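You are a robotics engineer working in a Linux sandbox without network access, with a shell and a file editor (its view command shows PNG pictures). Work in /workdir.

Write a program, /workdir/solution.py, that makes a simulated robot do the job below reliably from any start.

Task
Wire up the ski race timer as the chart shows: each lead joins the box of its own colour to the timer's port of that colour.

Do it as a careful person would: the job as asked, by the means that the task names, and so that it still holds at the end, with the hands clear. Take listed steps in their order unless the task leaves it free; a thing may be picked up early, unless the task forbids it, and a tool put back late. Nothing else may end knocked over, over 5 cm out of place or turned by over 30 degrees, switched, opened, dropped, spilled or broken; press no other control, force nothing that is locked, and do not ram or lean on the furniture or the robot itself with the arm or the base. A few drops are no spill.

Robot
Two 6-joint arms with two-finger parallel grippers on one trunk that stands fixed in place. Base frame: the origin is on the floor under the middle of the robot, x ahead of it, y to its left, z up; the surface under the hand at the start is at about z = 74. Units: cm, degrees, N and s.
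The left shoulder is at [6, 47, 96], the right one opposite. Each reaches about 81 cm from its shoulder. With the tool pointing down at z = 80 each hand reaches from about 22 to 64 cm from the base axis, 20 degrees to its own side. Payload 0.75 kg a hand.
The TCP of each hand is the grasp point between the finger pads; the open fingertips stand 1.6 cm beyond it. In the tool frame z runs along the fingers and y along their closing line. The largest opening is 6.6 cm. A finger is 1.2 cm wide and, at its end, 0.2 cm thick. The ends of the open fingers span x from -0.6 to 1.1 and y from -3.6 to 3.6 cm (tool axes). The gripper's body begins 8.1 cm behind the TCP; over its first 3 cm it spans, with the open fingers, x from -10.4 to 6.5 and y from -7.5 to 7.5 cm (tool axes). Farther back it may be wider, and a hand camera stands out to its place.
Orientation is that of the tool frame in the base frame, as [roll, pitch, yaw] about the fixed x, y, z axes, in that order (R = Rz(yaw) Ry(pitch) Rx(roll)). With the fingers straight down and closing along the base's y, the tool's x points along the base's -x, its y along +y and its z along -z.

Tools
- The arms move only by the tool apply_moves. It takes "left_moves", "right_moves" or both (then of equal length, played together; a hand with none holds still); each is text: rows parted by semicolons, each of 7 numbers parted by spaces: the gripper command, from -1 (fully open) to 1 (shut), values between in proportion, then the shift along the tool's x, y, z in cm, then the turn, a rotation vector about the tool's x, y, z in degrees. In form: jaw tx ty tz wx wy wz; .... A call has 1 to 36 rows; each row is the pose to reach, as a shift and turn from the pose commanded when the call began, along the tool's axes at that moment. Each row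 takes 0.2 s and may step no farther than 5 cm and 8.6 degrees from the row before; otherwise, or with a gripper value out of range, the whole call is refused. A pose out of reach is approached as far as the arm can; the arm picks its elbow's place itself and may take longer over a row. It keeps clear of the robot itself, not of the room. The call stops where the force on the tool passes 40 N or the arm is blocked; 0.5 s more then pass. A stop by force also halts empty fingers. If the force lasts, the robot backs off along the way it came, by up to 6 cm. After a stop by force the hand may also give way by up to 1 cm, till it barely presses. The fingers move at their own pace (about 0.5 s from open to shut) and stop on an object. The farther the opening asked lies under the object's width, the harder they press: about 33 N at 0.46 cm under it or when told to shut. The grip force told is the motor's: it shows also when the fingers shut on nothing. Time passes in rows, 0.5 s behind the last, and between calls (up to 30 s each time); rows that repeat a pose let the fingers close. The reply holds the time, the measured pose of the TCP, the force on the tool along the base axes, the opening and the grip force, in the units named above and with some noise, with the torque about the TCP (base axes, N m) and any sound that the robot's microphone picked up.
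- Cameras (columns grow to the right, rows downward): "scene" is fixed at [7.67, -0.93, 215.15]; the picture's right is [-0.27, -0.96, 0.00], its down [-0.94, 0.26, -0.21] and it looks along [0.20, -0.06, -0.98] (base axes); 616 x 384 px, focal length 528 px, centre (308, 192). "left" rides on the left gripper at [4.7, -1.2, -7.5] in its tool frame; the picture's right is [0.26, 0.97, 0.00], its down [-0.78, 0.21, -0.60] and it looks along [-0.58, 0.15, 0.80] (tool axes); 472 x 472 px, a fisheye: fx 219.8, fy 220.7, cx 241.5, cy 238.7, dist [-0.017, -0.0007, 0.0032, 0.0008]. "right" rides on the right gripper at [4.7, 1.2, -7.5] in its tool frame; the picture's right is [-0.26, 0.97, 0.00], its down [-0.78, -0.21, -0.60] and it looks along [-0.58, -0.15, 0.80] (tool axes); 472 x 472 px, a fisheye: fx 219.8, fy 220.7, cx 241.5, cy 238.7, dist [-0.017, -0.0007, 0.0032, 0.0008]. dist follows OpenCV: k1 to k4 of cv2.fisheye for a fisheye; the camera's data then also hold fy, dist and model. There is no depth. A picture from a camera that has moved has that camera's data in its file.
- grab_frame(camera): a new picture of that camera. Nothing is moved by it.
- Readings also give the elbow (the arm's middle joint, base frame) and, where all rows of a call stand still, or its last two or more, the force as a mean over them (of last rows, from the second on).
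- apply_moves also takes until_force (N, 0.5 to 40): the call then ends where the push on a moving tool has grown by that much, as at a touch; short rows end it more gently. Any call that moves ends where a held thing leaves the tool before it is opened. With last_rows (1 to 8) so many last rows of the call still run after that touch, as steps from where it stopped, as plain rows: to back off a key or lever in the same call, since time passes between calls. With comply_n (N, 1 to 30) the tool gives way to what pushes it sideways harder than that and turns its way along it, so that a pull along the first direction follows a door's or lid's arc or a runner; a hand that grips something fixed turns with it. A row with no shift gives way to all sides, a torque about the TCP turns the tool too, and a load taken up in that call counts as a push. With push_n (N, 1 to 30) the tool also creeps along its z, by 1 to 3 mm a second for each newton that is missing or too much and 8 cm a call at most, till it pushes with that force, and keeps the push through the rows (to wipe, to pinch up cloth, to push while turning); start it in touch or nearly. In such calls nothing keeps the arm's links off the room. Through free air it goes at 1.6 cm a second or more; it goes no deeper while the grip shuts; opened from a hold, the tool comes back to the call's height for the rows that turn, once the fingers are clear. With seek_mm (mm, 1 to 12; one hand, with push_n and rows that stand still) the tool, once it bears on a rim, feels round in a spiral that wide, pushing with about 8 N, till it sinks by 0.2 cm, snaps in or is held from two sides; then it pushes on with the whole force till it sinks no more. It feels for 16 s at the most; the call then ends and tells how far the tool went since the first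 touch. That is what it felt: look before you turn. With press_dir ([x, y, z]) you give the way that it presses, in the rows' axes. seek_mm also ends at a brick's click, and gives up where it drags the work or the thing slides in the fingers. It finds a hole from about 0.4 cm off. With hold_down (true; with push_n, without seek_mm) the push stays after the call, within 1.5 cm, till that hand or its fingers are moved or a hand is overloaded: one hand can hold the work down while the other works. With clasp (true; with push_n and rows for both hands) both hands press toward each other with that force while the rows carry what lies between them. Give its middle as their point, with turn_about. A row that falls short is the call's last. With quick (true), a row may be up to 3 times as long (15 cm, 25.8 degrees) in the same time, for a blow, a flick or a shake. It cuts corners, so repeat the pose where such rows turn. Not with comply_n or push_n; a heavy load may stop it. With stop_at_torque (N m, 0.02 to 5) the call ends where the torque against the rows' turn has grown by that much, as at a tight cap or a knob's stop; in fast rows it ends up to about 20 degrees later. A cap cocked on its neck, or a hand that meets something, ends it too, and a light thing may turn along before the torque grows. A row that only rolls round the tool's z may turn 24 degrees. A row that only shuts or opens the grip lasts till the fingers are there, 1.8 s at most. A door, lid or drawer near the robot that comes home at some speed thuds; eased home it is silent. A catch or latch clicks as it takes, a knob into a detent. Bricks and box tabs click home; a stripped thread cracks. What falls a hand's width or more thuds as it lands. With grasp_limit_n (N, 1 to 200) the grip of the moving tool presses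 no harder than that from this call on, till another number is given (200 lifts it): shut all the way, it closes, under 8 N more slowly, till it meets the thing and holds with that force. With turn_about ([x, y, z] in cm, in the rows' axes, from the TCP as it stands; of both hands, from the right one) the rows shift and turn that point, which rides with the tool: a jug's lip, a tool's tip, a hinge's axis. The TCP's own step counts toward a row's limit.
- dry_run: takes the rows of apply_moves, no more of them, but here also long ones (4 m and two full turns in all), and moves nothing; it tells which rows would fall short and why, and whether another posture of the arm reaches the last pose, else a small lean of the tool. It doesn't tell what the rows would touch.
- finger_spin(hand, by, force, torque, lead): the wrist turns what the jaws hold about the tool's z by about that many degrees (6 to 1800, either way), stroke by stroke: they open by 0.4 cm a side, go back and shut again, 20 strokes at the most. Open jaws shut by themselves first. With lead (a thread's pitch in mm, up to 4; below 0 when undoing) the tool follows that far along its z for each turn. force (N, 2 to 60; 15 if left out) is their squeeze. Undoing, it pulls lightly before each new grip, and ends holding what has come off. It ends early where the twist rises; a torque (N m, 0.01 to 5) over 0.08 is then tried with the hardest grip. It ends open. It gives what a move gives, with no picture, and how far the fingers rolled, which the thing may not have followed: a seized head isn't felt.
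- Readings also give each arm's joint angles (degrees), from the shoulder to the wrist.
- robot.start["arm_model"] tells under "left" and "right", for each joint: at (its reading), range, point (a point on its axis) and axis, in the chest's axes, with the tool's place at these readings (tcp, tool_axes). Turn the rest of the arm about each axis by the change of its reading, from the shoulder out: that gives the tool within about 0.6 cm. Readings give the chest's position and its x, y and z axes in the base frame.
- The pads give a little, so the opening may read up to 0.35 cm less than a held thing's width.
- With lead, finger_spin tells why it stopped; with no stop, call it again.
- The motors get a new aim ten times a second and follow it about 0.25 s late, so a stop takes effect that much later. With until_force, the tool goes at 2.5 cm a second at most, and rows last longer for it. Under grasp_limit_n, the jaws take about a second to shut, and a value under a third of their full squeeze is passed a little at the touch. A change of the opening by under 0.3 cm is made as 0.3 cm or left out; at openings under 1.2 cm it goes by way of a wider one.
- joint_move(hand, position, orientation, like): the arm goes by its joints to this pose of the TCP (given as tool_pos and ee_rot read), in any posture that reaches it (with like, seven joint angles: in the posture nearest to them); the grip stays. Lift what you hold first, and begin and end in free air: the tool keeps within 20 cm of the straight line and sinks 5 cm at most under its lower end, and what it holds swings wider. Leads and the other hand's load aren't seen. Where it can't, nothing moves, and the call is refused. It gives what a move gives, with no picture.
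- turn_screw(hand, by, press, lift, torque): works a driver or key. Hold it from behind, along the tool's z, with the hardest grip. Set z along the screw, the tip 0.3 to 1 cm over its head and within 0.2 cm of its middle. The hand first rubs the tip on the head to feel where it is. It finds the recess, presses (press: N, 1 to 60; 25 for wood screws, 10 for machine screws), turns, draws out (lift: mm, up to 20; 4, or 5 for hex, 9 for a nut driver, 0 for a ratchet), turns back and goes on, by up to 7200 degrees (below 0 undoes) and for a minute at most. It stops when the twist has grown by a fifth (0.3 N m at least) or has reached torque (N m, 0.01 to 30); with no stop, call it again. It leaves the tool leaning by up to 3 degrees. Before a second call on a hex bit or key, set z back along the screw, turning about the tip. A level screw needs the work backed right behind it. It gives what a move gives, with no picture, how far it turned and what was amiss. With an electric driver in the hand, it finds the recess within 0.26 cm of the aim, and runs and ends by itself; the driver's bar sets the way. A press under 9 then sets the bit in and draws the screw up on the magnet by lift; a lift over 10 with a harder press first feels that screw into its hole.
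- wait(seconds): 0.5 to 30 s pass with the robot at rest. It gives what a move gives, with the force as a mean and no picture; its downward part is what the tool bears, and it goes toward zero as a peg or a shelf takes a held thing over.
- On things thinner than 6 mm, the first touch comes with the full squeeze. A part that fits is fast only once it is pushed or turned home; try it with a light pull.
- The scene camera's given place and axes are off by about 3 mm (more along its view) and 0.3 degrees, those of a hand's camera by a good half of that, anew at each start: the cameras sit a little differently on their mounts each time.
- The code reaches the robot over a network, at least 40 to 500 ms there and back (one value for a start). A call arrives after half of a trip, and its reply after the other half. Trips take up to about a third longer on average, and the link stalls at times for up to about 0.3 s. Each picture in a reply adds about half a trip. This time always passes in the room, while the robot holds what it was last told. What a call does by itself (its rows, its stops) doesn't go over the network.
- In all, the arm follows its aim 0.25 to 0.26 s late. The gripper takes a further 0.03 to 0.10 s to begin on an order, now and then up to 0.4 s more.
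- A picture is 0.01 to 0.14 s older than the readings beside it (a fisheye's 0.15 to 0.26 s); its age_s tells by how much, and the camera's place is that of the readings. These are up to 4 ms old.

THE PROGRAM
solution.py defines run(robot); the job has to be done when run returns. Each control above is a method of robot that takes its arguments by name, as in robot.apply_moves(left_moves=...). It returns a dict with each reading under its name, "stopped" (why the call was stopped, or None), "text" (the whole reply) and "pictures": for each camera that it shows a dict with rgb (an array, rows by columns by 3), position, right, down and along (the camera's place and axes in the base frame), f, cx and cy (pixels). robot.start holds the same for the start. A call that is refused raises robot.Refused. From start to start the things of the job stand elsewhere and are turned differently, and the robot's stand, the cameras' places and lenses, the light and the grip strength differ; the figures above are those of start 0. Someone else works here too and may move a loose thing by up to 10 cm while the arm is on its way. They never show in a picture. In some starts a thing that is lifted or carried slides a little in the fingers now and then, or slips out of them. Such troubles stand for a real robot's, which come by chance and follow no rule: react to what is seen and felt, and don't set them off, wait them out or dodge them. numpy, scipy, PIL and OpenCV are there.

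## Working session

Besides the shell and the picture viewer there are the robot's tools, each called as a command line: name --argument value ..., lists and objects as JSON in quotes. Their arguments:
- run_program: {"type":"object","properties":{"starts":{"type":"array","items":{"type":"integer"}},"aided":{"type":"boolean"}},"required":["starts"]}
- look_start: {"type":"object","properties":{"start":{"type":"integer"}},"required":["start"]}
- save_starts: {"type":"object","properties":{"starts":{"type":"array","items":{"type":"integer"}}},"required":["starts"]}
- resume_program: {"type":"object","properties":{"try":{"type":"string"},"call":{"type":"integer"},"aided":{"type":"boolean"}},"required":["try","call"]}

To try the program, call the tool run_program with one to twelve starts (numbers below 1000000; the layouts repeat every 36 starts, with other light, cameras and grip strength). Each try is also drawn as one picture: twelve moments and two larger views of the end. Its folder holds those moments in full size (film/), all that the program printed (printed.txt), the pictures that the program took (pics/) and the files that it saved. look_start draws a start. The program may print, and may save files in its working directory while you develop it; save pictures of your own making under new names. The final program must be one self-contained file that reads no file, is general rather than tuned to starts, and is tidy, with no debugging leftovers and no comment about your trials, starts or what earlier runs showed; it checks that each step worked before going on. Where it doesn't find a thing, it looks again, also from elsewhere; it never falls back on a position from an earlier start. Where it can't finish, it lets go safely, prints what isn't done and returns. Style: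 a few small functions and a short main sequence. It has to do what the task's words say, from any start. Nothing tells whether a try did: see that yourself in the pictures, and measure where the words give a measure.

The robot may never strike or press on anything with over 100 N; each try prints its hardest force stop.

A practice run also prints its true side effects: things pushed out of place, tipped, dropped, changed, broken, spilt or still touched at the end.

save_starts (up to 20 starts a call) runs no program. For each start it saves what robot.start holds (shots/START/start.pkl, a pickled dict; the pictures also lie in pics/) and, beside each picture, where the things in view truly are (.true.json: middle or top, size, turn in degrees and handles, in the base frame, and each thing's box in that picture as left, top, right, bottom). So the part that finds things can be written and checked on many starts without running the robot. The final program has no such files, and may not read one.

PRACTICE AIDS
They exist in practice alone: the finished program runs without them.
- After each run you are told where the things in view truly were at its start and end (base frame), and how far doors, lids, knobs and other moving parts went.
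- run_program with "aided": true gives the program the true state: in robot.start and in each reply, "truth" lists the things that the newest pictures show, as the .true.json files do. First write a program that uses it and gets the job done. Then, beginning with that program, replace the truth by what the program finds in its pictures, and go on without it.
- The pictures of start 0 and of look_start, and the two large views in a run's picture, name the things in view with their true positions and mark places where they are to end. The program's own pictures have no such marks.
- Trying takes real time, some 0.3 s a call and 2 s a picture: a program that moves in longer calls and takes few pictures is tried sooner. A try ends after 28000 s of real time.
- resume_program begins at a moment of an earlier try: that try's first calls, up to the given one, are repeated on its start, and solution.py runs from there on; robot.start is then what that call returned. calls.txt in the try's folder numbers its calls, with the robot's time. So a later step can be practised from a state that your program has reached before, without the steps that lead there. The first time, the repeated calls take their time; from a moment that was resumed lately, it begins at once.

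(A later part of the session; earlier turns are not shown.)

View /workdir/v/a.png

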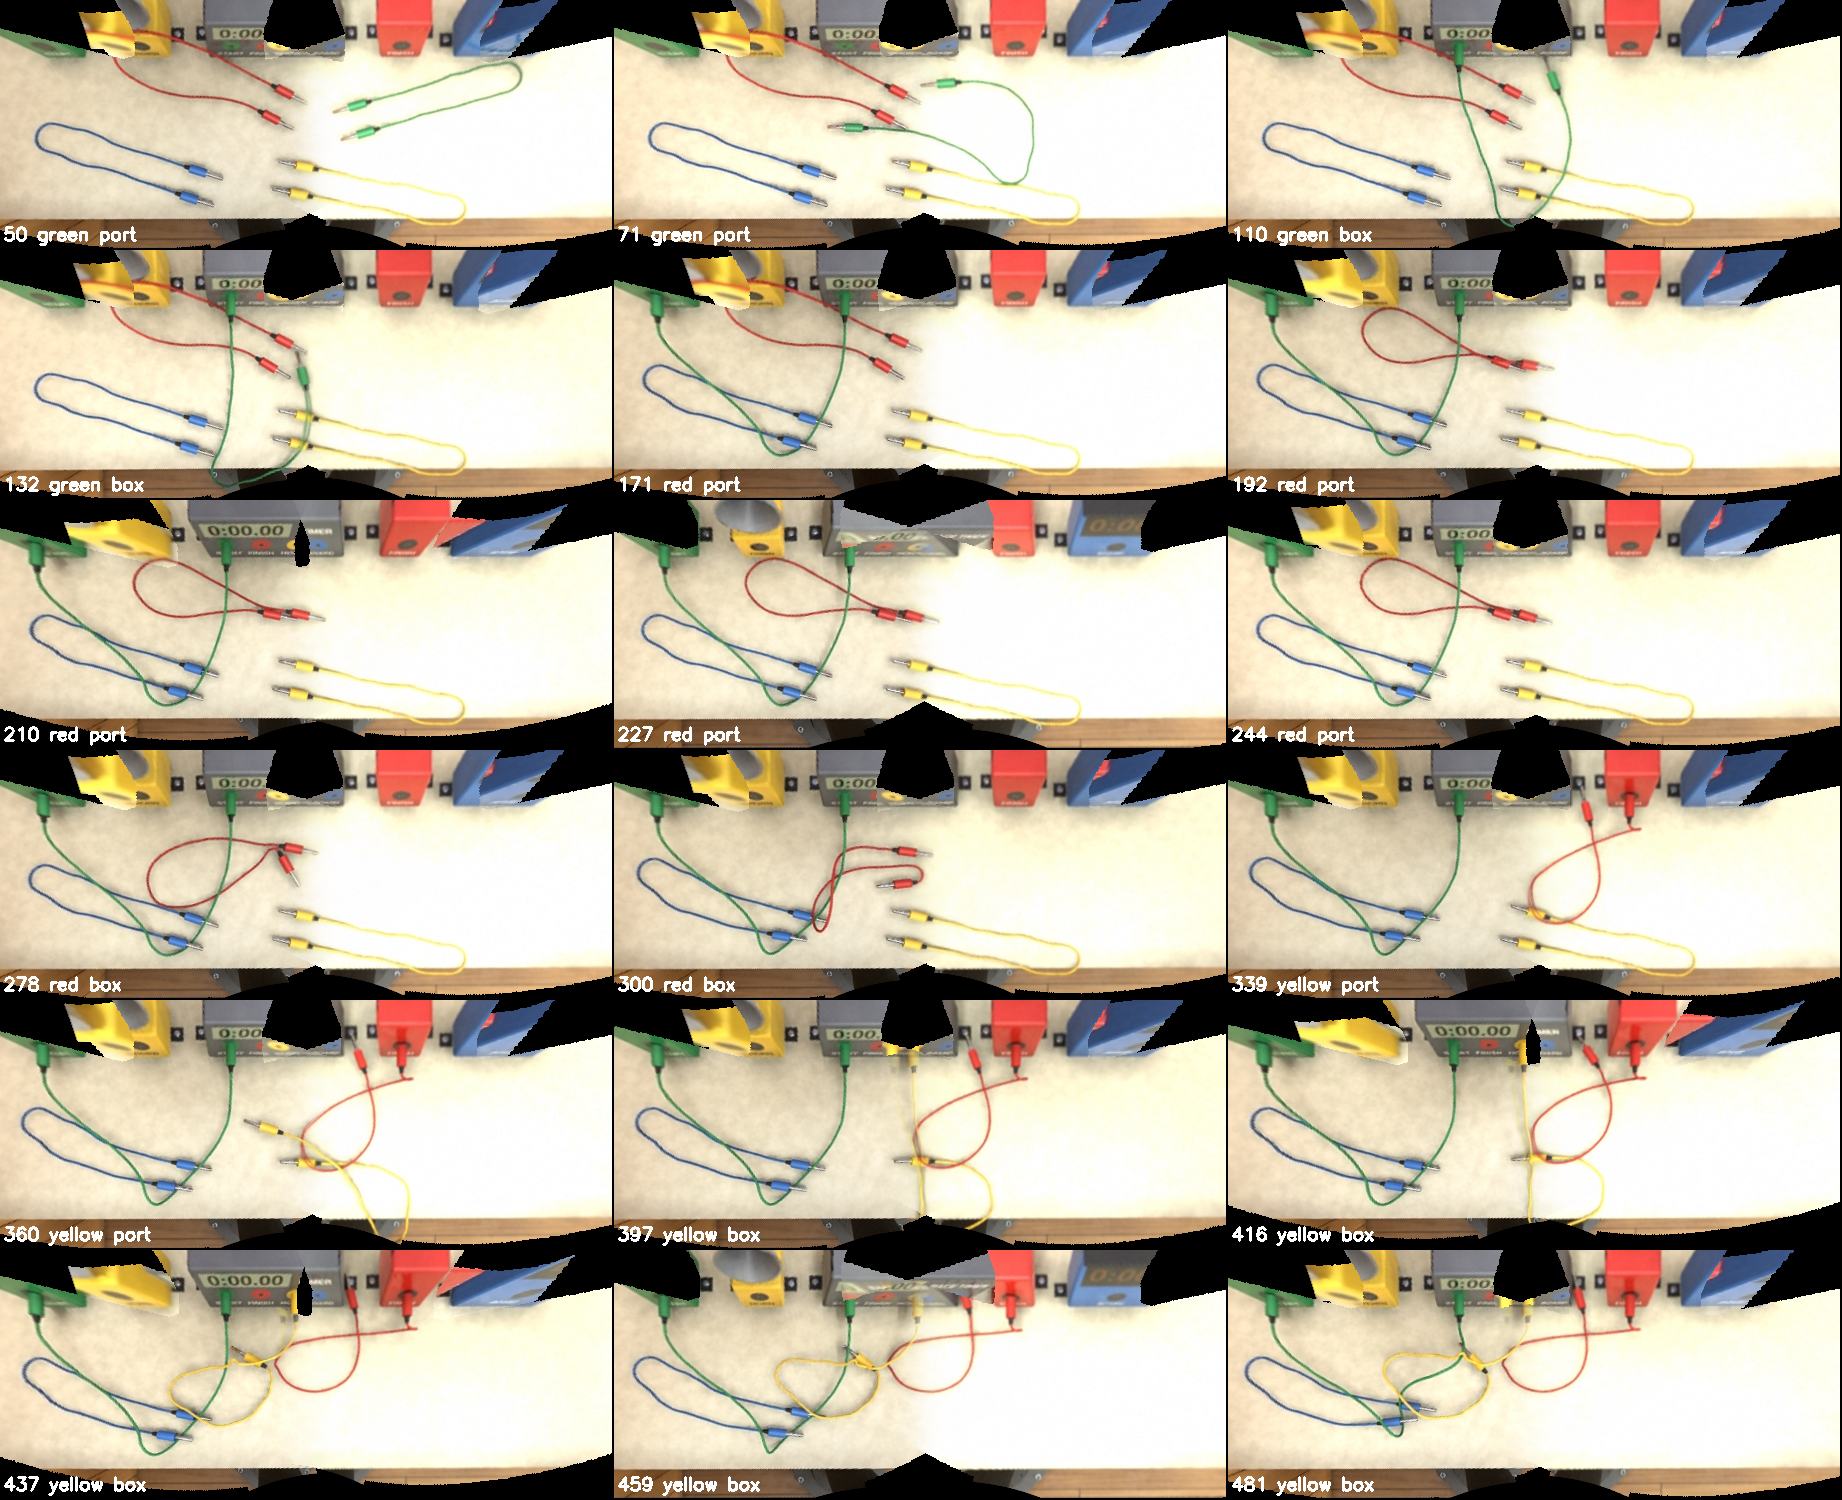

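```bash
cd /workdir; wc -l src/*.py; cat src/10_base.py src/20_view.py src/30_arm.py
```

```text
   79 src/10_base.py
   72 src/20_view.py
  154 src/30_arm.py
   67 src/40_cal.py
   85 src/50_find.py
  164 src/60_plan.py
  197 src/70_act.py
   70 src/80_main.py
   42 src/99_dev.py
  930 total
"""Wire up the ski race timer: each lead joins the box of its colour to the timer's port of that colour.

Lengths are in cm, angles in degrees, poses are 4 x 4 matrices in the base frame. A plug's pose has its
origin in the middle of the coloured body and its x axis along the pin; a socket's x axis points into it.
"""
import contextlib
import functools
import itertools

import cv2
import numpy as np
from numpy.linalg import inv, norm, solve
from scipy.ndimage import map_coordinates
from scipy.optimize import minimize
from scipy.spatial.transform import Rotation

COLOURS = ("green", "red", "yellow", "blue")
HUES = np.array([(-0.7, 1, -0.3), (1, -0.6, -0.4), (0.6, 0.4, -1), (-0.7, -0.3, 1)]) * [[1.6], [0.85], [0.75], [0.8]]
TABLE, EDGE = 74.0, 21.3                         # the table's height, until it is measured, and its near edge
SOCKET_HEIGHT, DISC = 4.5, 1.45                  # a socket over the table, the radius of the disc round it
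RADIUS, HALF, BOOT, PIN = 0.725, 1.5, 1.045, 3.0  # a plug: its body's radius and half length, boot and pin
OPEN, AJAR = 6.6, 2.5                            # openings of the fingers
LEAN = 30                                        # of the fingers, out of the vertical toward a held plug's pin
JOINTS = [0, 1, 3, 4, 5, 6]                      # the joints that move, among the seven that are read
STIFFNESS = np.array([2.4, 4.5, 4.5, 1.4, 3, 1])  # of these joints, N m for a degree


class Trouble(Exception):
    """A step did not work."""


# ---------------------------------------------------------------- geometry

def twist(shift, turn=(0, 0, 0)):
    matrix = np.eye(4)
    matrix[:3, :3] = cv2.Rodrigues(np.radians(np.asarray(turn, float)))[0]
    matrix[:3, 3] = shift
    return matrix


def pose(position=(0, 0, 0), yaw=0.0, pitch=0.0, roll=0.0):
    """A pose whose x axis is turned left by yaw and up by pitch, and rolled about itself."""
    return twist(position, (0, 0, yaw)) @ twist(0, (0, -pitch, 0)) @ twist(0, (roll, 0, 0))


def tool_pose(position=(0, 0, 0), yaw=0.0, lean=0.0, roll=0.0):
    """The tool with its camera facing yaw and its fingers leaning that way out of the vertical."""
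    return pose(position, yaw, roll=roll) @ pose(pitch=lean) @ np.diag([-1.0, 1, -1, 1])


def turn_of(matrix):
    return Rotation.from_matrix(matrix[:3, :3]).as_rotvec(degrees=True)


def yaw_of(matrix):
    return np.degrees(np.arctan2(matrix[1, 0], matrix[0, 0]))


def apply(matrix, points):
    return np.asarray(points) @ matrix[:3, :3].T + matrix[:3, 3]


def grid(*ranges):
    return np.squeeze(np.stack(np.meshgrid(*ranges, indexing="ij"), -1))


def between(start, end):
    """Poses from start to end, without the start, no farther apart than a row may step."""
    shift, turn = end[:3, 3] - start[:3, 3], turn_of(inv(start) @ end)
    count = int(max(norm(shift) / 4.5, norm(turn) / 8)) + 1
    return [twist(shift * k / count) @ start @ twist(0, turn * k / count) for k in range(1, count + 1)]


def climb(score, steps):
    """The values near zero that give the highest score, searched with these first steps."""
    simplex = np.r_[np.zeros((1, len(steps))), np.eye(len(steps))]
    options = {"initial_simplex": simplex, "xatol": 0.02, "fatol": 1.0}
    return minimize(lambda x: -score(x * steps), simplex[0], method="Nelder-Mead", options=options).x * steps


# ---------------------------------------------------------------- pictures

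class View:
    """A hand camera's picture, with the posture it was taken in."""

    def __init__(self, arm, picture):
        self.arm, self.rgb, self.angles = arm, picture["rgb"], arm.angles()
        self.read = twist(picture["position"], turn_of(np.c_[picture["right"], picture["down"], picture["along"]]))
        self.centre = np.array([picture["cx"], picture["cy"]])
        self.focal = np.array([picture["f"], picture["fy"]])
        self.lens = [*picture["dist"][::-1], 1]
        self.pose = self.corrected(arm.error)

    def corrected(self, error):
        """The camera's pose, given the errors of the joints' readings and of the camera's mount."""
        change = self.arm.forward(self.angles + error[:6])[0] @ inv(self.arm.forward(self.angles)[0])
        return change @ self.read @ twist(error[6:9], error[9:])

    def pixels(self, points):
        local = apply(inv(self.pose), points)
        radius = np.hypot(local[..., 0], local[..., 1]) + 1e-9
        angle = np.arctan2(radius, local[..., 2])
        return self.centre + self.focal * local[..., :2] * (angle * np.polyval(self.lens, angle ** 2) / radius)[..., None]

    def rays(self, pixels):
        """Directions in the camera's own axes."""
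        flat = (pixels - self.centre) / self.focal
        angle = radius = norm(flat, axis=-1) + 1e-9
        for _ in range(6):
            angle = radius / np.polyval(self.lens, angle ** 2)
        return np.concatenate([flat * (np.sin(angle) / radius)[..., None], np.cos(angle)[..., None]], -1)

    def sample(self, image, points):
        """What an image of this view holds at a grid of points in the room."""
        return cv2.remap(image, self.pixels(points).astype(np.float32), None, cv2.INTER_LINEAR)

    def soft(self):
        return cv2.GaussianBlur(self.rgb.astype(np.float32), (0, 0), 0.7)

    def tints(self):
        """How strongly each pixel shows each of the colours, and, in a last layer, how dark it is."""
        light = cv2.medianBlur(self.rgb, 71)[..., 1:2] / self.arm.white[1]
        r, g, b = np.moveaxis(self.soft / self.arm.white / light.clip(0.7, 1.1), 2, 0)
        return np.dstack([5.5 * (g - np.maximum(r, b)), 2 * (r - np.maximum(g, b)) - 0.1, 2.3 * (np.minimum(r, g) - 1.15 * b),
                          2.2 * (b - np.maximum(r, g)), 1.5 - 2.2 * np.max([r, g, b], axis=0)]).clip(0, 1).astype(np.float32)

    def across(self, image, curves, reach):
        """By how much an image changes from the right to the left of curves in the room."""
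        pixels = self.pixels(curves)
        along = np.gradient(pixels, axis=-2)
        normal = reach * along[..., ::-1] * (1, -1) / norm(along, axis=-1, keepdims=True)
        where = np.moveaxis(np.array([pixels + normal, pixels - normal])[..., ::-1], -1, 0)
        left, right = np.stack([map_coordinates(layer, where, order=1) for layer in np.moveaxis(image, 2, 0)], -1)
        return left - right

    def sharpness(self, curves, reach):
        """How well curves in the room lie on edges of the picture."""
        return np.sqrt(norm(self.across(self.soft, curves, reach), axis=-1) + 3).mean()


def mosaic(views, points, normal):
    """The tints of a plane, given as a grid of points, put together from the views that see it best."""
    total, weights = 0, 1e-12
    for view in views:
        ray = view.pose[:3, 3] - points
        weight = view.sample(view.arm.unhidden, points) * np.maximum(ray @ normal, 0) / norm(ray, axis=-1) ** 4
        total, weights = total + view.sample(view.tints, points) * weight[..., None], weights + weight
    return (total / weights[..., None]).astype(np.float32)


# ---------------------------------------------------------------- the arms

class Arm:
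    """One arm. It is given true poses and works out the commands that take it there."""

    def __init__(self, robot, hand):
        model, chest = robot.start["arm_model"][hand], np.array(robot.start["chest position"])
        self.robot, self.hand, self.reply = robot, hand, robot.start
        self.side = 1 if hand == "left" else -1
        self.zero, self.limits = np.array(model["at"])[JOINTS], np.array(model["range"])[JOINTS]
        self.points, self.axes = np.array(model["point"])[JOINTS] + chest, np.array(model["axis"])[JOINTS]
        self.axes /= norm(self.axes, axis=1, keepdims=True)
        self.rest = twist(model["tcp"] + chest, turn_of(np.array(model["tool_axes"]).T))
        self.error = np.zeros(12)                # of the six joints' readings, then of the camera's mount
        self.trail = np.zeros((2, 6))            # how far each joint trails its aim, turning back and forward
        self.command = self.unhidden = self.white = None
        self.opening, self.astray = OPEN, True   # astray: the commanded pose is known only roughly

    def forward(self, angles):
        """The tool's pose at these joint angles, and its Jacobian."""
        matrix, axes, points = np.eye(4), [], []
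        for axis, point, angle in zip(self.axes, self.points, angles - self.zero):
            axes.append(matrix[:3, :3] @ axis)
            points.append(apply(matrix, point))
            matrix = matrix @ twist(point, axis * angle) @ twist(-point)
        matrix = matrix @ self.rest
        return matrix, np.r_[np.cross(axes, matrix[:3, 3] - points).T, np.transpose(axes)]

    def inverse(self, target, angles):
        """The joint angles for a pose, searched from the given ones; None if it is out of reach."""
        for _ in range(30):
            matrix, jacobian = self.forward(angles)
            miss = np.r_[target[:3, 3] - matrix[:3, 3], np.radians(turn_of(target @ inv(matrix)))]
            step = np.degrees(solve(jacobian, miss))
            angles = angles + step / max(1, abs(step).max() / 40)
            if abs(step).max() < 0.02:
                return angles
        return None

    def posture(self, target, spare=4):
        """The joint readings for a true pose, elbow and wrist bent with degrees to spare; None if there are none."""
        wrist = apply(target @ inv(self.rest), self.points[4]) - self.points[1]
        if norm(wrist) > 59.1 - 0.15 * spare:
            return None
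        heading = -np.degrees(np.arctan2(wrist[1], wrist[0]))
        angles = self.inverse(target, np.array([heading, 15, 100, 0, 55, heading + yaw_of(-target)]))
        if angles is None:
            return None
        if angles[4] < 0:
            angles += (0, 0, 0, 180, -2 * angles[4], 180)
        angles = (angles + 180) % 360 - 180 - self.error[:6]
        free = np.min([angles - self.limits[:, 0], self.limits[:, 1] - angles]) > 2 + spare
        return angles if free and angles[4] > 10 + spare and abs(angles[3]) < 156 - 4 * spare else None

    def reach(self, target):
        angles = self.posture(target, spare=0)
        if angles is None:
            raise Trouble(f"the {self.hand} arm cannot reach a pose")
        return angles

    def reading(self):
        turn = Rotation.from_euler("xyz", self.reply[self.hand + "_ee_rot"], degrees=True)
        return twist(self.reply[self.hand + "_tool_pos"], turn.as_rotvec(degrees=True))

    def angles(self):
        coarse = np.array(self.reply[self.hand + "_joint angles"])[JOINTS]
        fine = self.inverse(self.reading(), coarse)
        return coarse if fine is None or abs(fine - coarse).max() > 2 else fine

    def pose(self):
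        return self.forward(self.angles() + self.error[:6])[0]

    def width(self):
        return self.reply[self.hand + "_width"]

    def look(self):
        return View(self, self.robot.grab_frame(camera=self.hand)["pictures"][self.hand])

    def play(self, aims):
        """Send joint aims as rows, and tell whether they all ran."""
        commands = [self.command]
        for aim in aims:
            commands += between(commands[-1], self.forward(aim)[0])
        for first in range(1, len(commands), 36):
            steps = [inv(self.command) @ command for command in commands[first:first + 36]]
            rows = [(1 - 2 * self.opening / OPEN, *step[:3, 3], *turn_of(step)) for step in steps]
            text = ";".join(" ".join(f"{value:.4f}" for value in row) for row in rows)
            self.reply = self.robot.apply_moves(**{self.hand + "_moves": text})
            self.command = self.command @ steps[-1]
            if self.reply["stopped"] or "out of reach" in self.reply["text"]:
                self.command, self.astray = self.forward(self.angles() + self.trail.mean(0))[0], True
                return False
        return True

    def jump(self, target):
        """Go to a pose in free air, whatever was commanded before."""
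        angles = self.reach(target)
        self.command, self.astray = self.forward(angles)[0], False
        turn = Rotation.from_matrix(self.command[:3, :3]).as_euler("xyz", degrees=True)
        self.reply = self.robot.joint_move(hand=self.hand, position=self.command[:3, 3].tolist(),
                                           orientation=turn.tolist(), like=np.insert(angles, 2, 0).tolist())

    def way(self, start, end, step):
        """Joint angles from one posture to another that take the TCP along a straight line."""
        first, last = self.forward(start)[0][:3, 3], self.forward(end)[0][:3, 3]
        count = int(max(norm(last - first) / step, abs(end - start).max() / (2.2 * step))) + 1
        for part in np.arange(1, count + 1) / count:
            angles = start + part * (end - start)
            for _ in range(4):
                matrix, jacobian = self.forward(angles)
                angles[:3] += np.degrees(solve(jacobian[:3, :3], first + part * (last - first) - matrix[:3, 3]))
            yield angles

    def lag(self):
        angles = self.angles()
        aim = self.inverse(self.command, angles)
        return np.zeros(6) if aim is None else aim - angles

    def move(self, *targets, step=3.0, learn=True):
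        """Go through poses, aiming each joint ahead by as much as it has been seen to trail."""
        path, aims, lag = [self.angles()], [], self.lag()
        for target in targets:
            for angles in self.way(path[-1], self.reach(target), step):
                turn = angles - path[-1]
                lag = np.where(abs(turn) > 0.1, np.where(turn > 0, self.trail[1], self.trail[0]), lag)
                path.append(angles)
                aims.append(angles + lag)
        if not self.play(aims + aims[-1:]):
            raise Trouble(f"the {self.hand} arm did not get to its goal")
        if learn and not self.astray:
            moved = (self.angles() - path[max(len(path) - 3, 0)]) * np.sign(turn)
            for joint in np.nonzero((moved > 0.15) & (abs(turn) > 0.1))[0]:
                side = int(turn[joint] > 0)
                self.trail[side, joint] += 0.7 * (self.lag()[joint].clip(-3.5, 1.5) - self.trail[side, joint])

    def press(self, target, axes, forces, rolls=0):
        """Press at a pose with one force after another: each soft joint is aimed ahead by what its share takes."""
        angles = self.reach(target)
        jacobian = self.forward(angles)[1]
        onward = solve(jacobian, np.r_[axes[:3, 0], 0, 0, 0]) > 0
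        leads = np.array(forces) @ axes[:3, :3].T @ jacobian[:3] / 100 / STIFFNESS
        leads *= min(1, 7 / abs(leads).max())
        leads[:, 5] += rolls
        self.play(angles + np.where(onward, self.trail[1], self.trail[0]) + leads)

    def relax(self):
        """Stay, but stop pressing on anything."""
        self.play([self.angles() + self.trail.mean(0)] * 2)

    def grip(self, opening):
        self.opening = opening
        self.play([self.angles() + self.lag()] * 3)
```

```bash
cd /workdir; cat src/40_cal.py src/50_find.py
```

```text
# ---------------------------------------------------------------- calibration

SURVEY = (  # x, y, z, yaw, lean and roll of the left hand; the right one mirrors them
    (36, 20, 99, 0, 0, 0), (36, 18, 94, -80, 25, 0), (37, 14, 92, -45, 35, 12), (38, 8, 92, -10, 30, -12),
    (34, 4, 88, 0, 30, 0), (33, 14, 88, 15, 25, 15), (35, 24, 88, -20, 22, -10), (33, 33, 90, 10, 10, 0),
    (36, 38, 94, -35, 25, 10), (34, 30, 100, -15, 15, 0))
PARK = (31, 38, 101, 0, 0, 0)


def station(arm, x, y, z, yaw, lean, roll):
    return tool_pose((x, arm.side * y, z), arm.side * yaw, lean, arm.side * roll)


def survey(arm):
    """Take pictures from many postures; learn from them what the gripper hides and what white looks like."""
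    views = []
    for place in SURVEY:
        arm.move(station(arm, *place))
        views.append(arm.look())
    arm.move(station(arm, *PARK))
    brightness = np.percentile([view.soft.max(2) for view in views], 80, axis=0)
    arm.unhidden = cv2.erode((brightness > 0.5 * np.percentile(brightness, 85)).astype(np.uint8), np.ones((9, 9)))
    table = grid(np.arange(24, 42, 0.5), np.arange(-35, 35, 0.5), TABLE)
    seen = [view.sample(view.rgb, table)[view.sample(arm.unhidden, table) > 0] for view in views]
    arm.white = np.median(np.concatenate(seen), axis=0)
    return views


def matches(views):
    """Rays to the same details of the room in pairs of views: indices i, j and rays a, b."""
    sift, found, pairs = cv2.SIFT_create(1200, contrastThreshold=0.012), [], []
    for view in views:
        points, codes = sift.detectAndCompute(cv2.cvtColor(view.rgb, cv2.COLOR_RGB2GRAY), view.arm.unhidden)
        found.append((view.rays(np.array([p.pt for p in points]) - 0.25), np.sqrt(codes / codes.sum(1, keepdims=True))))
    for i, j in itertools.combinations(range(len(views)), 2):
        likeness = found[i][1] @ found[j][1].T
        best, (second, first) = likeness.argmax(1), np.partition(likeness, -2, 1)[:, -2:].T
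        sure = np.nonzero((likeness.argmax(0)[best] == np.arange(len(best))) & (1 - first < 0.55 * (1 - second)))[0]
        if len(sure) >= 15:
            pairs += [(i, j, found[i][0][k], found[j][0][best[k]]) for k in sure[:150]]
    return [np.array(column) for column in zip(*pairs)]


def calibrate(arms, views):
    """Find the errors of joint readings and camera mounts that make matching rays meet."""
    i, j, a, b = matches(views)

    def misses(errors):
        cameras = np.array([view.corrected(errors.reshape(2, 12)[arms.index(view.arm)]) for view in views])
        ray_a, ray_b = np.einsum("nij,nj->ni", cameras[i, :3, :3], a), np.einsum("nij,nj->ni", cameras[j, :3, :3], b)
        base = cameras[i, :3, 3] - cameras[j, :3, 3]
        normal_a, normal_b = np.cross(base, ray_a), np.cross(base, ray_b)
        return views[0].focal[0] * (normal_a * ray_b).sum(1) / np.sqrt((normal_a ** 2 + normal_b ** 2).sum(1) + 1e-6)

    errors, spread = np.zeros(24), np.tile([1.2, 0.6, 0.6, 2, 2, 2] + [0.2] * 6, 2)
    for tolerance in (15, 15, 10, 6, 4, 2, 1, 1, 0.6, 0.6, 0.6, 0.6):
        miss = misses(errors)
        weight = 1 / np.hypot(1, miss / tolerance) / max(tolerance, 1)
        slope = np.array([(misses(errors + 1e-4 * unit) - miss) / 1e-4 * weight for unit in np.eye(24)])
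        errors -= solve(slope @ slope.T + np.diag(spread ** -2.0), slope @ (miss * weight) + errors / spread ** 2)
    for arm, error in zip(arms, errors.reshape(2, 12)):
        arm.error = error
    for view in views:
        view.pose = view.corrected(view.arm.error)
    return np.mean(abs(miss) < 1)


# ---------------------------------------------------------------- finding sockets and plugs

def rim(socket):
    """The edge of the disc round a socket."""
    angle = np.linspace(0, 2 * np.pi, 36, endpoint=False)
    return apply(socket, DISC * np.c_[0 * angle, np.cos(angle), np.sin(angle)])


def fit_socket(views, socket, depth=True):
    """Shift a socket's pose till its disc lies on the edges in the pictures."""
    for reach in (2, 1):
        def score(shift):
            return sum(view.sharpness(rim(socket @ twist(shift * (depth, 1, 1))), reach) for view in views)
        socket = socket @ twist(climb(score, np.full(3, 0.06 * reach)) * (depth, 1, 1))
    return socket


def find_sockets(views):
    """For each colour the poses of the timer's port (a coloured disc) and of the box's socket (a dark one)."""
    xs, ys, zs = np.arange(38, 62, 0.5), np.arange(-56, 56, 0.25), TABLE + np.arange(1, 8.5, 0.25)
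    radius = norm(grid(*[np.arange(-2.25, 2.3, 0.25)] * 2), axis=-1)
    disc, ring = (radius > 0.4) & (radius < 1.3), (radius > 1.6) & (radius < 2.2)
    kernel = disc / disc.sum() - ring / ring.sum()
    scores = np.array([cv2.filter2D(mosaic(views, grid(x, ys, zs), (-1, 0, 0)), -1, kernel)[:, 8:-8] for x in xs])
    sockets = {}
    for (layer, colour), (kind, sign) in itertools.product(enumerate(COLOURS), (("port", 1), ("box", -1))):
        i, j, k = np.unravel_index(np.argmax(sign * scores[..., layer]), scores.shape[:3])
        socket = pose((xs[i], ys[j], zs[k + 8]))
        clear = [view for view in views if view.sample(view.arm.unhidden, rim(socket)[None]).all()]
        facing = sorted(clear, key=lambda view: -np.ptp(view.pixels(rim(socket)), axis=0).prod())
        sockets[colour, kind] = fit_socket(facing[:8], socket)
    x, y, _ = np.transpose([socket[:3, 3] for socket in sockets.values()])
    return {key: pose(socket[:3, 3], -np.degrees(np.polyfit(y, x, 1)[0])) for key, socket in sockets.items()}


def patch(layer, yaw, back, front, right, left):
    """For each 0.2 cm cell of a map, the mean over a rectangle given in the axes of a plug lying there."""
    along, aside, _ = np.moveaxis(apply(pose(yaw=-yaw), grid(*[np.arange(-25, 26) * 0.2] * 2, 0)), 2, 0)
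    inside = (along > back) & (along < front) & (aside > right) & (aside < left)
    return cv2.filter2D(layer, -1, inside / inside.sum(), borderType=cv2.BORDER_CONSTANT)


def find_plugs(tints, points, colour):
    """The likeliest plugs of a colour in a map of the table, as scores from 0 to 1 and poses."""
    tint, dark, scores = tints[..., COLOURS.index(colour)], tints[..., -1], []
    for yaw in range(0, 360, 10):
        body = np.minimum(patch(tint, yaw, -1.3, 1.3, 0.1, 0.65), patch(tint, yaw, -1.3, 1.3, -0.65, -0.1))
        flank = np.minimum(patch(tint, yaw, -1.3, 1.3, 0.95, 1.5), patch(tint, yaw, -1.3, 1.3, -1.5, -0.95))
        boot, cord = patch(dark - tint / 2, yaw, -2.4, -1.65, -0.35, 0.35), patch(tint, yaw, -4.2, -2.8, -0.4, 0.4)
        pin = patch(dark / 2 + tint, yaw, 1.8, 4, -0.4, 0.4)
        scores.append((body - flank).clip(0) * (0.8 + 0.5 * (boot + cord - pin)))
    best, yaws, plugs = np.max(scores, axis=0), 10 * np.argmax(scores, axis=0), []
    for _ in range(4):
        cell = np.unravel_index(best.argmax(), best.shape)
        plugs.append((best[cell], pose(points[cell], yaws[cell])))
        local = apply(inv(plugs[-1][1]), points)
        best[np.hypot(local[..., 0] / 3.2, local[..., 1] / 1.4) < 1] = 0
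    return plugs


def outline(view, plug):
    """The edges of a plug's coloured parts as a view from behind sees them, each with the colour on its left."""
    eye, part = apply(inv(plug), view.pose[:3, 3]), np.linspace(-1, 1, 9)
    up, side = np.arctan2(eye[2], eye[1]), np.arccos(RADIUS / max(norm(eye[1:]), RADIUS))
    end, edge = HALF - 0.04, RADIUS - 0.02
    curves = [(1.3 * part, RADIUS, side), (-1.3 * part, RADIUS, -side), (end, edge, -1.2 * part),
              (-end, edge, 2.0 - 0.3 * part), (-end, edge, -2.0 - 0.3 * part),
              (-HALF, 0.43, 1.5 * part), (-HALF - BOOT, 0.26, -0.9 * part)]
    return apply(plug, [np.stack(np.broadcast_arrays(x, r * np.cos(up + a), r * np.sin(up + a)), -1) for x, r, a in curves])


def fit_plug(view, plug, colour, freedom):
    """Move a plug's pose till its outline fits a picture; freedom is the spread of x, y, z, yaw and pitch."""
    image = (view.soft / view.arm.white @ HUES[COLOURS.index(colour)])[..., None]

    def score(change, reach):
        edges = view.across(image, outline(view, plug @ pose(change[:3], *change[3:])), reach)
        return np.sqrt(np.maximum(edges + 0.01, 0)).mean() - 0.002 * norm(change / freedom) ** 2

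    tries = np.random.default_rng(0).normal(size=(500, 5)) * freedom * np.linspace(0, 1, 500)[:, None]
    change = max(tries, key=lambda change: score(change, 5))
    for reach in (4, 2, 1):
        change = change + climb(lambda step: score(change + step, reach), reach * np.array([0.04, 0.03, 0.03, 0.6, 0.8]))
    return plug @ pose(change[:3], *change[3:]), score(change, 2)
```

```bash
cd /workdir; cat src/60_plan.py src/80_main.py src/99_dev.py; cat build.sh
```

```text
# ---------------------------------------------------------------- planning

EDGES = (  # of one side of the gripper with its fingers ajar, in the tool's axes; the first is the fingertip's
    ((-0.5, 1.45, 1.5), (0.95, 1.45, 1.5)), ((-0.5, 1.45, 1.5), (-2.8, 3.7, -4.5)), ((0.95, 1.45, 1.5), (2.8, 3.7, -4.5)),
    ((-3, 7.5, -8), (2.5, 7.5, -8)), ((-3, 0, -8), (-3, 7.5, -8)), ((2.5, 0, -8), (2.5, 7.5, -8)),
    ((-10.4, 2.4, -10), (-3, 2.4, -12)), ((6.5, 2.4, -8.2), (5, 2.4, -7.3)), ((3.5, 3, -10), (3.5, 3, -22)))
GRIPPER = np.concatenate([np.linspace(*edge, 8) * (1, side, 1) for edge in EDGES for side in (1, -1)])
STYLES = sorted(itertools.product((LEAN, 10, -10), (0, 12, -12, 24, -24), (0, 180)), key=lambda s: abs(s[1]) + s[2] / 10)
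BEST_STYLE = (LEAN, 0, 0)                        # lean, roll and yaw of the tool on a plug that is to be plugged in


class Bench:
    """The table with its row of boxes, and what is known of the plugs."""

    def __init__(self, sockets):
        self.sockets, self.row = sockets, sockets[COLOURS[0], "port"]
        self.height = np.mean([socket[2, 3] for socket in sockets.values()]) - SOCKET_HEIGHT
        self.front = min(socket[0, 3] for socket in sockets.values())
        self.filled = {}                         # for each socket with a plug in it, whether that is fast
        self.misses = []                         # colours and places of plugs that could not be taken
        self.laid = np.zeros(3)                  # where a plug was last laid down
        self.table = None                        # the newest map of the whole table

    def map(self, views, xs, ys):
        """The tints at the height of lying plugs, and the points that they belong to."""
        points = grid(np.arange(*xs, 0.2), np.arange(*ys, 0.2), self.height + RADIUS)
        on_table = (apply(inv(self.row), points)[..., :1] < -0.5) & (points[..., :1] > EDGE)
        return mosaic(views, points, (0, 0, 1)) * on_table, points

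    def missed(self, colour, plug):
        return sum(name == colour and norm(place - plug[:3, 3]) < 2 for name, place in self.misses)

    def loose(self, colour, least, near=None):
        """The plugs of a colour that lie on the table, or on the strip of it that leads to a socket."""
        strip = slice(None) if near is None else abs(self.table[1][0, :, 1] - self.sockets[near][1, 3]) < 11
        found = find_plugs(*[layers[:, strip] for layers in self.table], colour)
        found = [(score - 0.15 * self.missed(colour, plug), plug) for score, plug in found]
        found = [(score, plug) for score, plug in found if score > least and not self.is_plugged(colour, plug)]
        found = sorted(found, key=lambda item: -item[0])[:2 - self.ends_in(colour)]
        return [plug for score, plug in found if score > found[0][0] - 0.3]

    def ends_in(self, colour):
        return sum(name == colour for name, _ in self.filled)

    def in_the_way(self, plug, key):
        """Whether a plug lies where it could not be taken once this socket is filled."""
        x, y, _ = (inv(self.sockets[key]) @ plug)[:3, 3]
        return x > -8 and abs(y) < 5.5

    def is_plugged(self, colour, plug):
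        """Whether this is how a plug that sits in a socket shows in the map."""
        places = [inv(self.sockets[key]) @ plug for key in self.filled if key[0] == colour]
        return any(place[0, 3] > -3 and abs(place[1, 3]) < 4 and abs(place[0, 0]) > 0.9 for place in places)

    def clearance(self, tool):
        """How far the gripper stays from the boxes, from plugs that are in and from the robot's stand."""
        points = apply(tool, GRIPPER)
        height, before = points[:, 2] - self.height, -apply(inv(self.row), points)[:, 0]
        tall = np.any([abs(points[:, 1] - self.sockets[c, "box"][1, 3]) < 8.5 for c in ("green", "yellow", "blue")], axis=0)
        gaps = [np.maximum(before - 2 * tall * (height > 7), height - 11 - 5.5 * tall), np.maximum(points[:, 0] - 18, height - 10)]
        for key in self.filled:
            local = apply(inv(self.sockets[key]), points)
            gaps.append(np.maximum(-local[:, 0] - 4, norm(local[:, 1:], axis=1) - RADIUS))
        return np.min(gaps)

    def can_grasp(self, arm, plug, style=BEST_STYLE, spare=4):
        tool = grasp(plug, style)
        return self.clearance(tool) > 0.3 + spare / 8 and all(
            arm.posture(raised(tool, by), spare) is not None for by in (13, 0, 6))


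def raised(tool, by):
    return twist((0, 0, by)) @ tool


def grasp(plug, style):
    """The tool's pose round a lying plug, its fingertips on the table."""
    lean, roll, yaw = style
    tool = tool_pose(plug[:3, 3], yaw_of(plug) + yaw, lean, roll)
    too_low = plug[2, 3] - RADIUS - apply(tool, GRIPPER[:16])[:, 2].min()
    return tool @ twist((0, 0, too_low / tool[2, 2]))


HELD = inv(grasp(pose(), BEST_STYLE))            # where a plug is meant to lie in the hand


def offered(socket, held, depth, left=0.0, up=0.0, pitch=0.0):
    """The tool's pose that holds the pin's tip this deep in a socket."""
    return socket @ pose((depth - HALF - PIN, left, up), pitch=pitch) @ inv(held)


STAND_OFF = (-6.5, 0, 2, -12)                    # depth, left, up and pitch from where plug and socket are measured


def rolled(arm, socket):
    """The socket's pose, rolled about its axis so that this arm can work it; None if it cannot."""
    for roll in (0, 8, -8, 16, -16, 24, -24):
        turned = socket @ pose(roll=roll * arm.side)
        postures = [arm.posture(offered(turned, HELD, *place)) for place in ((PIN + 0.5,), (0,), (-3, 0, 1), STAND_OFF)]
        if all(angles is not None for angles in postures) and np.ptp(postures, axis=0).max() < 75:
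            return turned
    return None


def able(arms, socket):
    """The arms that can work a socket, the one that does it with less roll first."""
    return sorted((arm for arm in arms if rolled(arm, socket) is not None), key=lambda arm: abs(rolled(arm, socket)[2, 1]))


def free_spots(bench, colour, plug):
    """Poses to lay a plug down in, the freest and nearest first; a lead with no end in must not trail to the edge."""
    (tints, points), spots = bench.table, []
    clutter = tints[..., :-1].max(2) * (norm(points - plug[:3, 3], axis=-1) > 2)
    for yaw in range(-90, 91, 15):
        cover = patch(clutter, yaw, -2, 2, -2.5, 2.5) + patch(clutter, yaw, -4.5, 4.9, -1.5, 1.5)
        turn, tail = abs(yaw_of(pose(yaw=-yaw) @ plug)), 25 * np.cos(np.radians(yaw))
        for point, covered in zip(points[::10, ::10].reshape(-1, 3), cover[::10, ::10].ravel()):
            if EDGE + 7 < point[0] < bench.front - 9.5 and abs(point[1]) < 40:
                risk = 0 if bench.ends_in(colour) else max(EDGE + 11 + tail - point[0], 0) + 0.1 * turn
                spots.append((covered + 0.004 * norm(point - plug[:3, 3]) + 0.0008 * turn + 0.015 * risk, pose(point, yaw)))
    return [spot for _, spot in sorted(spots, key=lambda item: item[0])]


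def plan_relay(bench, arms, takers, colour, plug):
    """An arm, a style of grasp, and a spot from which a taker can grasp the plug even if it turns; None if none."""
    grasps = [(arm, style) for style in STYLES for arm in sorted(arms, key=lambda arm: arm not in takers)
              if bench.can_grasp(arm, plug, style)]
    skip = bench.missed(colour, plug) // 2 % max(len(grasps), 1)
    spots, grasps = free_spots(bench, colour, plug), grasps[skip:] + grasps[:skip]

    @functools.cache
    def good(index):
        return any(all(bench.can_grasp(taker, spots[index] @ pose(yaw=turn)) for turn in (12, -12)) for taker in takers)

    for first, (arm, style) in itertools.product(range(0, len(spots), 150), grasps):
        for index in range(first, min(first + 150, len(spots))):
            if good(index) and bench.can_grasp(arm, spots[index], style):
                return arm, colour, plug, style, spots[index]
    return None


def steps(bench, arms, key):
    """Steps toward filling a socket, the best first: arm, colour, plug, style of grasp, and where to lay it, if at all.

    Of two loose plugs the one nearer to the table's edge goes first, as its pull swings the other away from there.
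    """
    for colour in COLOURS:
        for plug in bench.loose(colour, 0.6, key) if colour != key[0] else ():
            if bench.in_the_way(plug, key) and bench.missed(colour, plug) < 3:
                yield plan_relay(bench, arms, arms, colour, plug)
    colour, takers = key[0], able(arms, bench.sockets[key])
    for plug in sorted(bench.loose(colour, 0.25), key=lambda plug: (
            bench.missed(colour, plug) // 3, norm(plug[:3, 3] - bench.laid) > 4, not bench.in_the_way(plug, key), plug[0, 3])):
        for arm in takers:
            if bench.can_grasp(arm, plug) and bench.missed(colour, plug) < 2:
                yield arm, colour, plug, BEST_STYLE, None
        yield plan_relay(bench, arms, takers, colour, plug)


def plan(bench, arms, key):
    for step in filter(None, steps(bench, arms, key)):
        return step
    raise Trouble(f"no {key[0]} plug lies where it can be grasped")


# ---------------------------------------------------------------- the job

def transfer(arm, bench, key, colour, plug, style, spot):
    """Pick up a plug, and plug it in or lay it on a spot; if that fails, put it back."""
    tool = None
    try:
        tool = grasp(look_closely(arm, bench, colour, plug, style), style)
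        pick(arm, tool)
        if spot is None:
            plug_in(arm, bench, key)
        else:
            lay_down(arm, bench, grasp(spot, style))
            bench.laid = spot[:3, 3]
    except Trouble:
        bench.misses.append((colour, plug[:3, 3]))
        if holds(arm):
            lay_down(arm, bench, tool)
        raise
    finally:
        withdraw(arm, bench)


def connect(arms, bench, key):
    """Get a loose plug of its colour into a socket."""
    failures = 0
    for _ in range(8):
        if key in bench.filled or failures > 3:
            return
        try:
            look_around(arms, bench, failures)
            dbg("##", key, ncall(arms[0].robot), [(round(float(s), 2), *p[:2, 3].round(1).tolist(), round(yaw_of(p))) for s, p in find_plugs(*bench.table, key[0])], [a.hand for a in able(arms, bench.sockets[key])])
            arm, *step = plan(bench, arms, key)
            dbg("  plan", arm.hand, step[0], step[1][:2, 3], step[2], None if step[3] is None else (step[3][:2, 3], round(yaw_of(step[3]))))
            transfer(arm, bench, key, *step)
        except Trouble as trouble:
            dbg("  TROUBLE", trouble, ncall(arms[0].robot))
            failures += 1


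def inspect(arms, bench, key):
    """Look whether a plug is still home, and push it home if it is not."""
    arm = able(arms, bench.sockets[key])[0]
    socket = rolled(arm, bench.sockets[key])
    with contextlib.suppress(Trouble):
        over = offered(socket, HELD, PIN) @ twist((0, 0, -7))
        arm.move(raised(over, 6), over)
        secure(arm, bench, key, socket, bench.filled[key])
    withdraw(arm, bench)


def run(robot):
    arms = [Arm(robot, "left"), Arm(robot, "right")]
    for arm in arms:
        park(arm)
    views = survey(arms[0]) + survey(arms[1])
    quality = calibrate(arms, views)
    bench = Bench(find_sockets(views))
    dbg("cal", quality, arms[0].error, arms[1].error, "height", bench.height, {k: s[:3, 3].round(2).tolist() for k, s in bench.sockets.items()})
    keys = list(itertools.product(COLOURS, ("port", "box")))
    for _ in range(2):
        for key in keys:
            connect(arms, bench, key)
        for key in list(bench.filled):
            inspect(arms, bench, key)
        undone = [" ".join(key) for key in keys if not bench.filled.get(key)]
        if not undone:
            break
    print("Not plugged in: " + ", ".join(undone) if undone else "All four leads are plugged in at both ends.")

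# ======== development wrapper
import pickle as _pk, time as _time, os as _os, traceback as _tb
np.set_printoptions(precision=2, suppress=True, linewidth=200)
_LOGF = None
def dbg(*a):
    if _LOGF: print(*a, file=_LOGF, flush=True)
class _Spy:
    def __init__(s, robot, replay=None):
        s.r = robot; s.Refused = robot.Refused; s.log = []; s.replay = replay
        s.start = replay[0] if replay else robot.start
    def __getattr__(s, name):
        def call(**kw):
            n = len(s.log)
            if s.replay and n < len(s.replay[1]):
                nm, k0, r = s.replay[1][n]
                if nm != name: dbg('REPLAY MISMATCH', n, nm, name)
            else:
                try: r = getattr(s.r, name)(**kw)
                except s.Refused as e:
                    dbg('REFUSED', name, e); s.log.append((name, kw, e)); raise
            s.log.append((name, kw, r))
            if isinstance(r, Exception): raise r
            if r.get('stopped'): dbg('  call', n + 1, name, 'stopped:', r['stopped'])
            return r
        return call
def ncall(robot): return len(robot.log)
_run = run
def run(robot):
    global _LOGF
    _LOGF = open('dbg.txt', 'w')
    replay = None
    if _REPLAY:
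        st, lg = _pk.load(open(_REPLAY[0] + '/log.pkl', 'rb')); replay = (st, lg[:_REPLAY[1]])
    spy = _Spy(robot, replay); t = _time.time()
    try: _run(spy)
    except SystemExit: pass
    except Exception:
        dbg(_tb.format_exc()); raise
    finally:
        dbg('real time', round(_time.time() - t), 'calls', len(spy.log))
        _pk.dump((spy.start, [(a, b, str(c) if isinstance(c, Exception) else c) for a, b, c in spy.log]), open('log.pkl', 'wb'))
#!/bin/bash
# build.sh [replay-run call] : development build;  build.sh final : the final program
cd /workdir
if [ "$1" = final ]; then cat src/[1-8]*.py | grep -v '^ *dbg(' > solution.py; python3 -c "import solution"; exit; fi
{ cat src/[1-8]*.py $EXTRA; if [ -n "$1" ]; then echo "_REPLAY=('$(ls -d /workdir/runs/$1*)',$2)"; else echo "_REPLAY=None"; fi; cat src/99_dev.py; } > solution.py
python3 -c "import solution"
```

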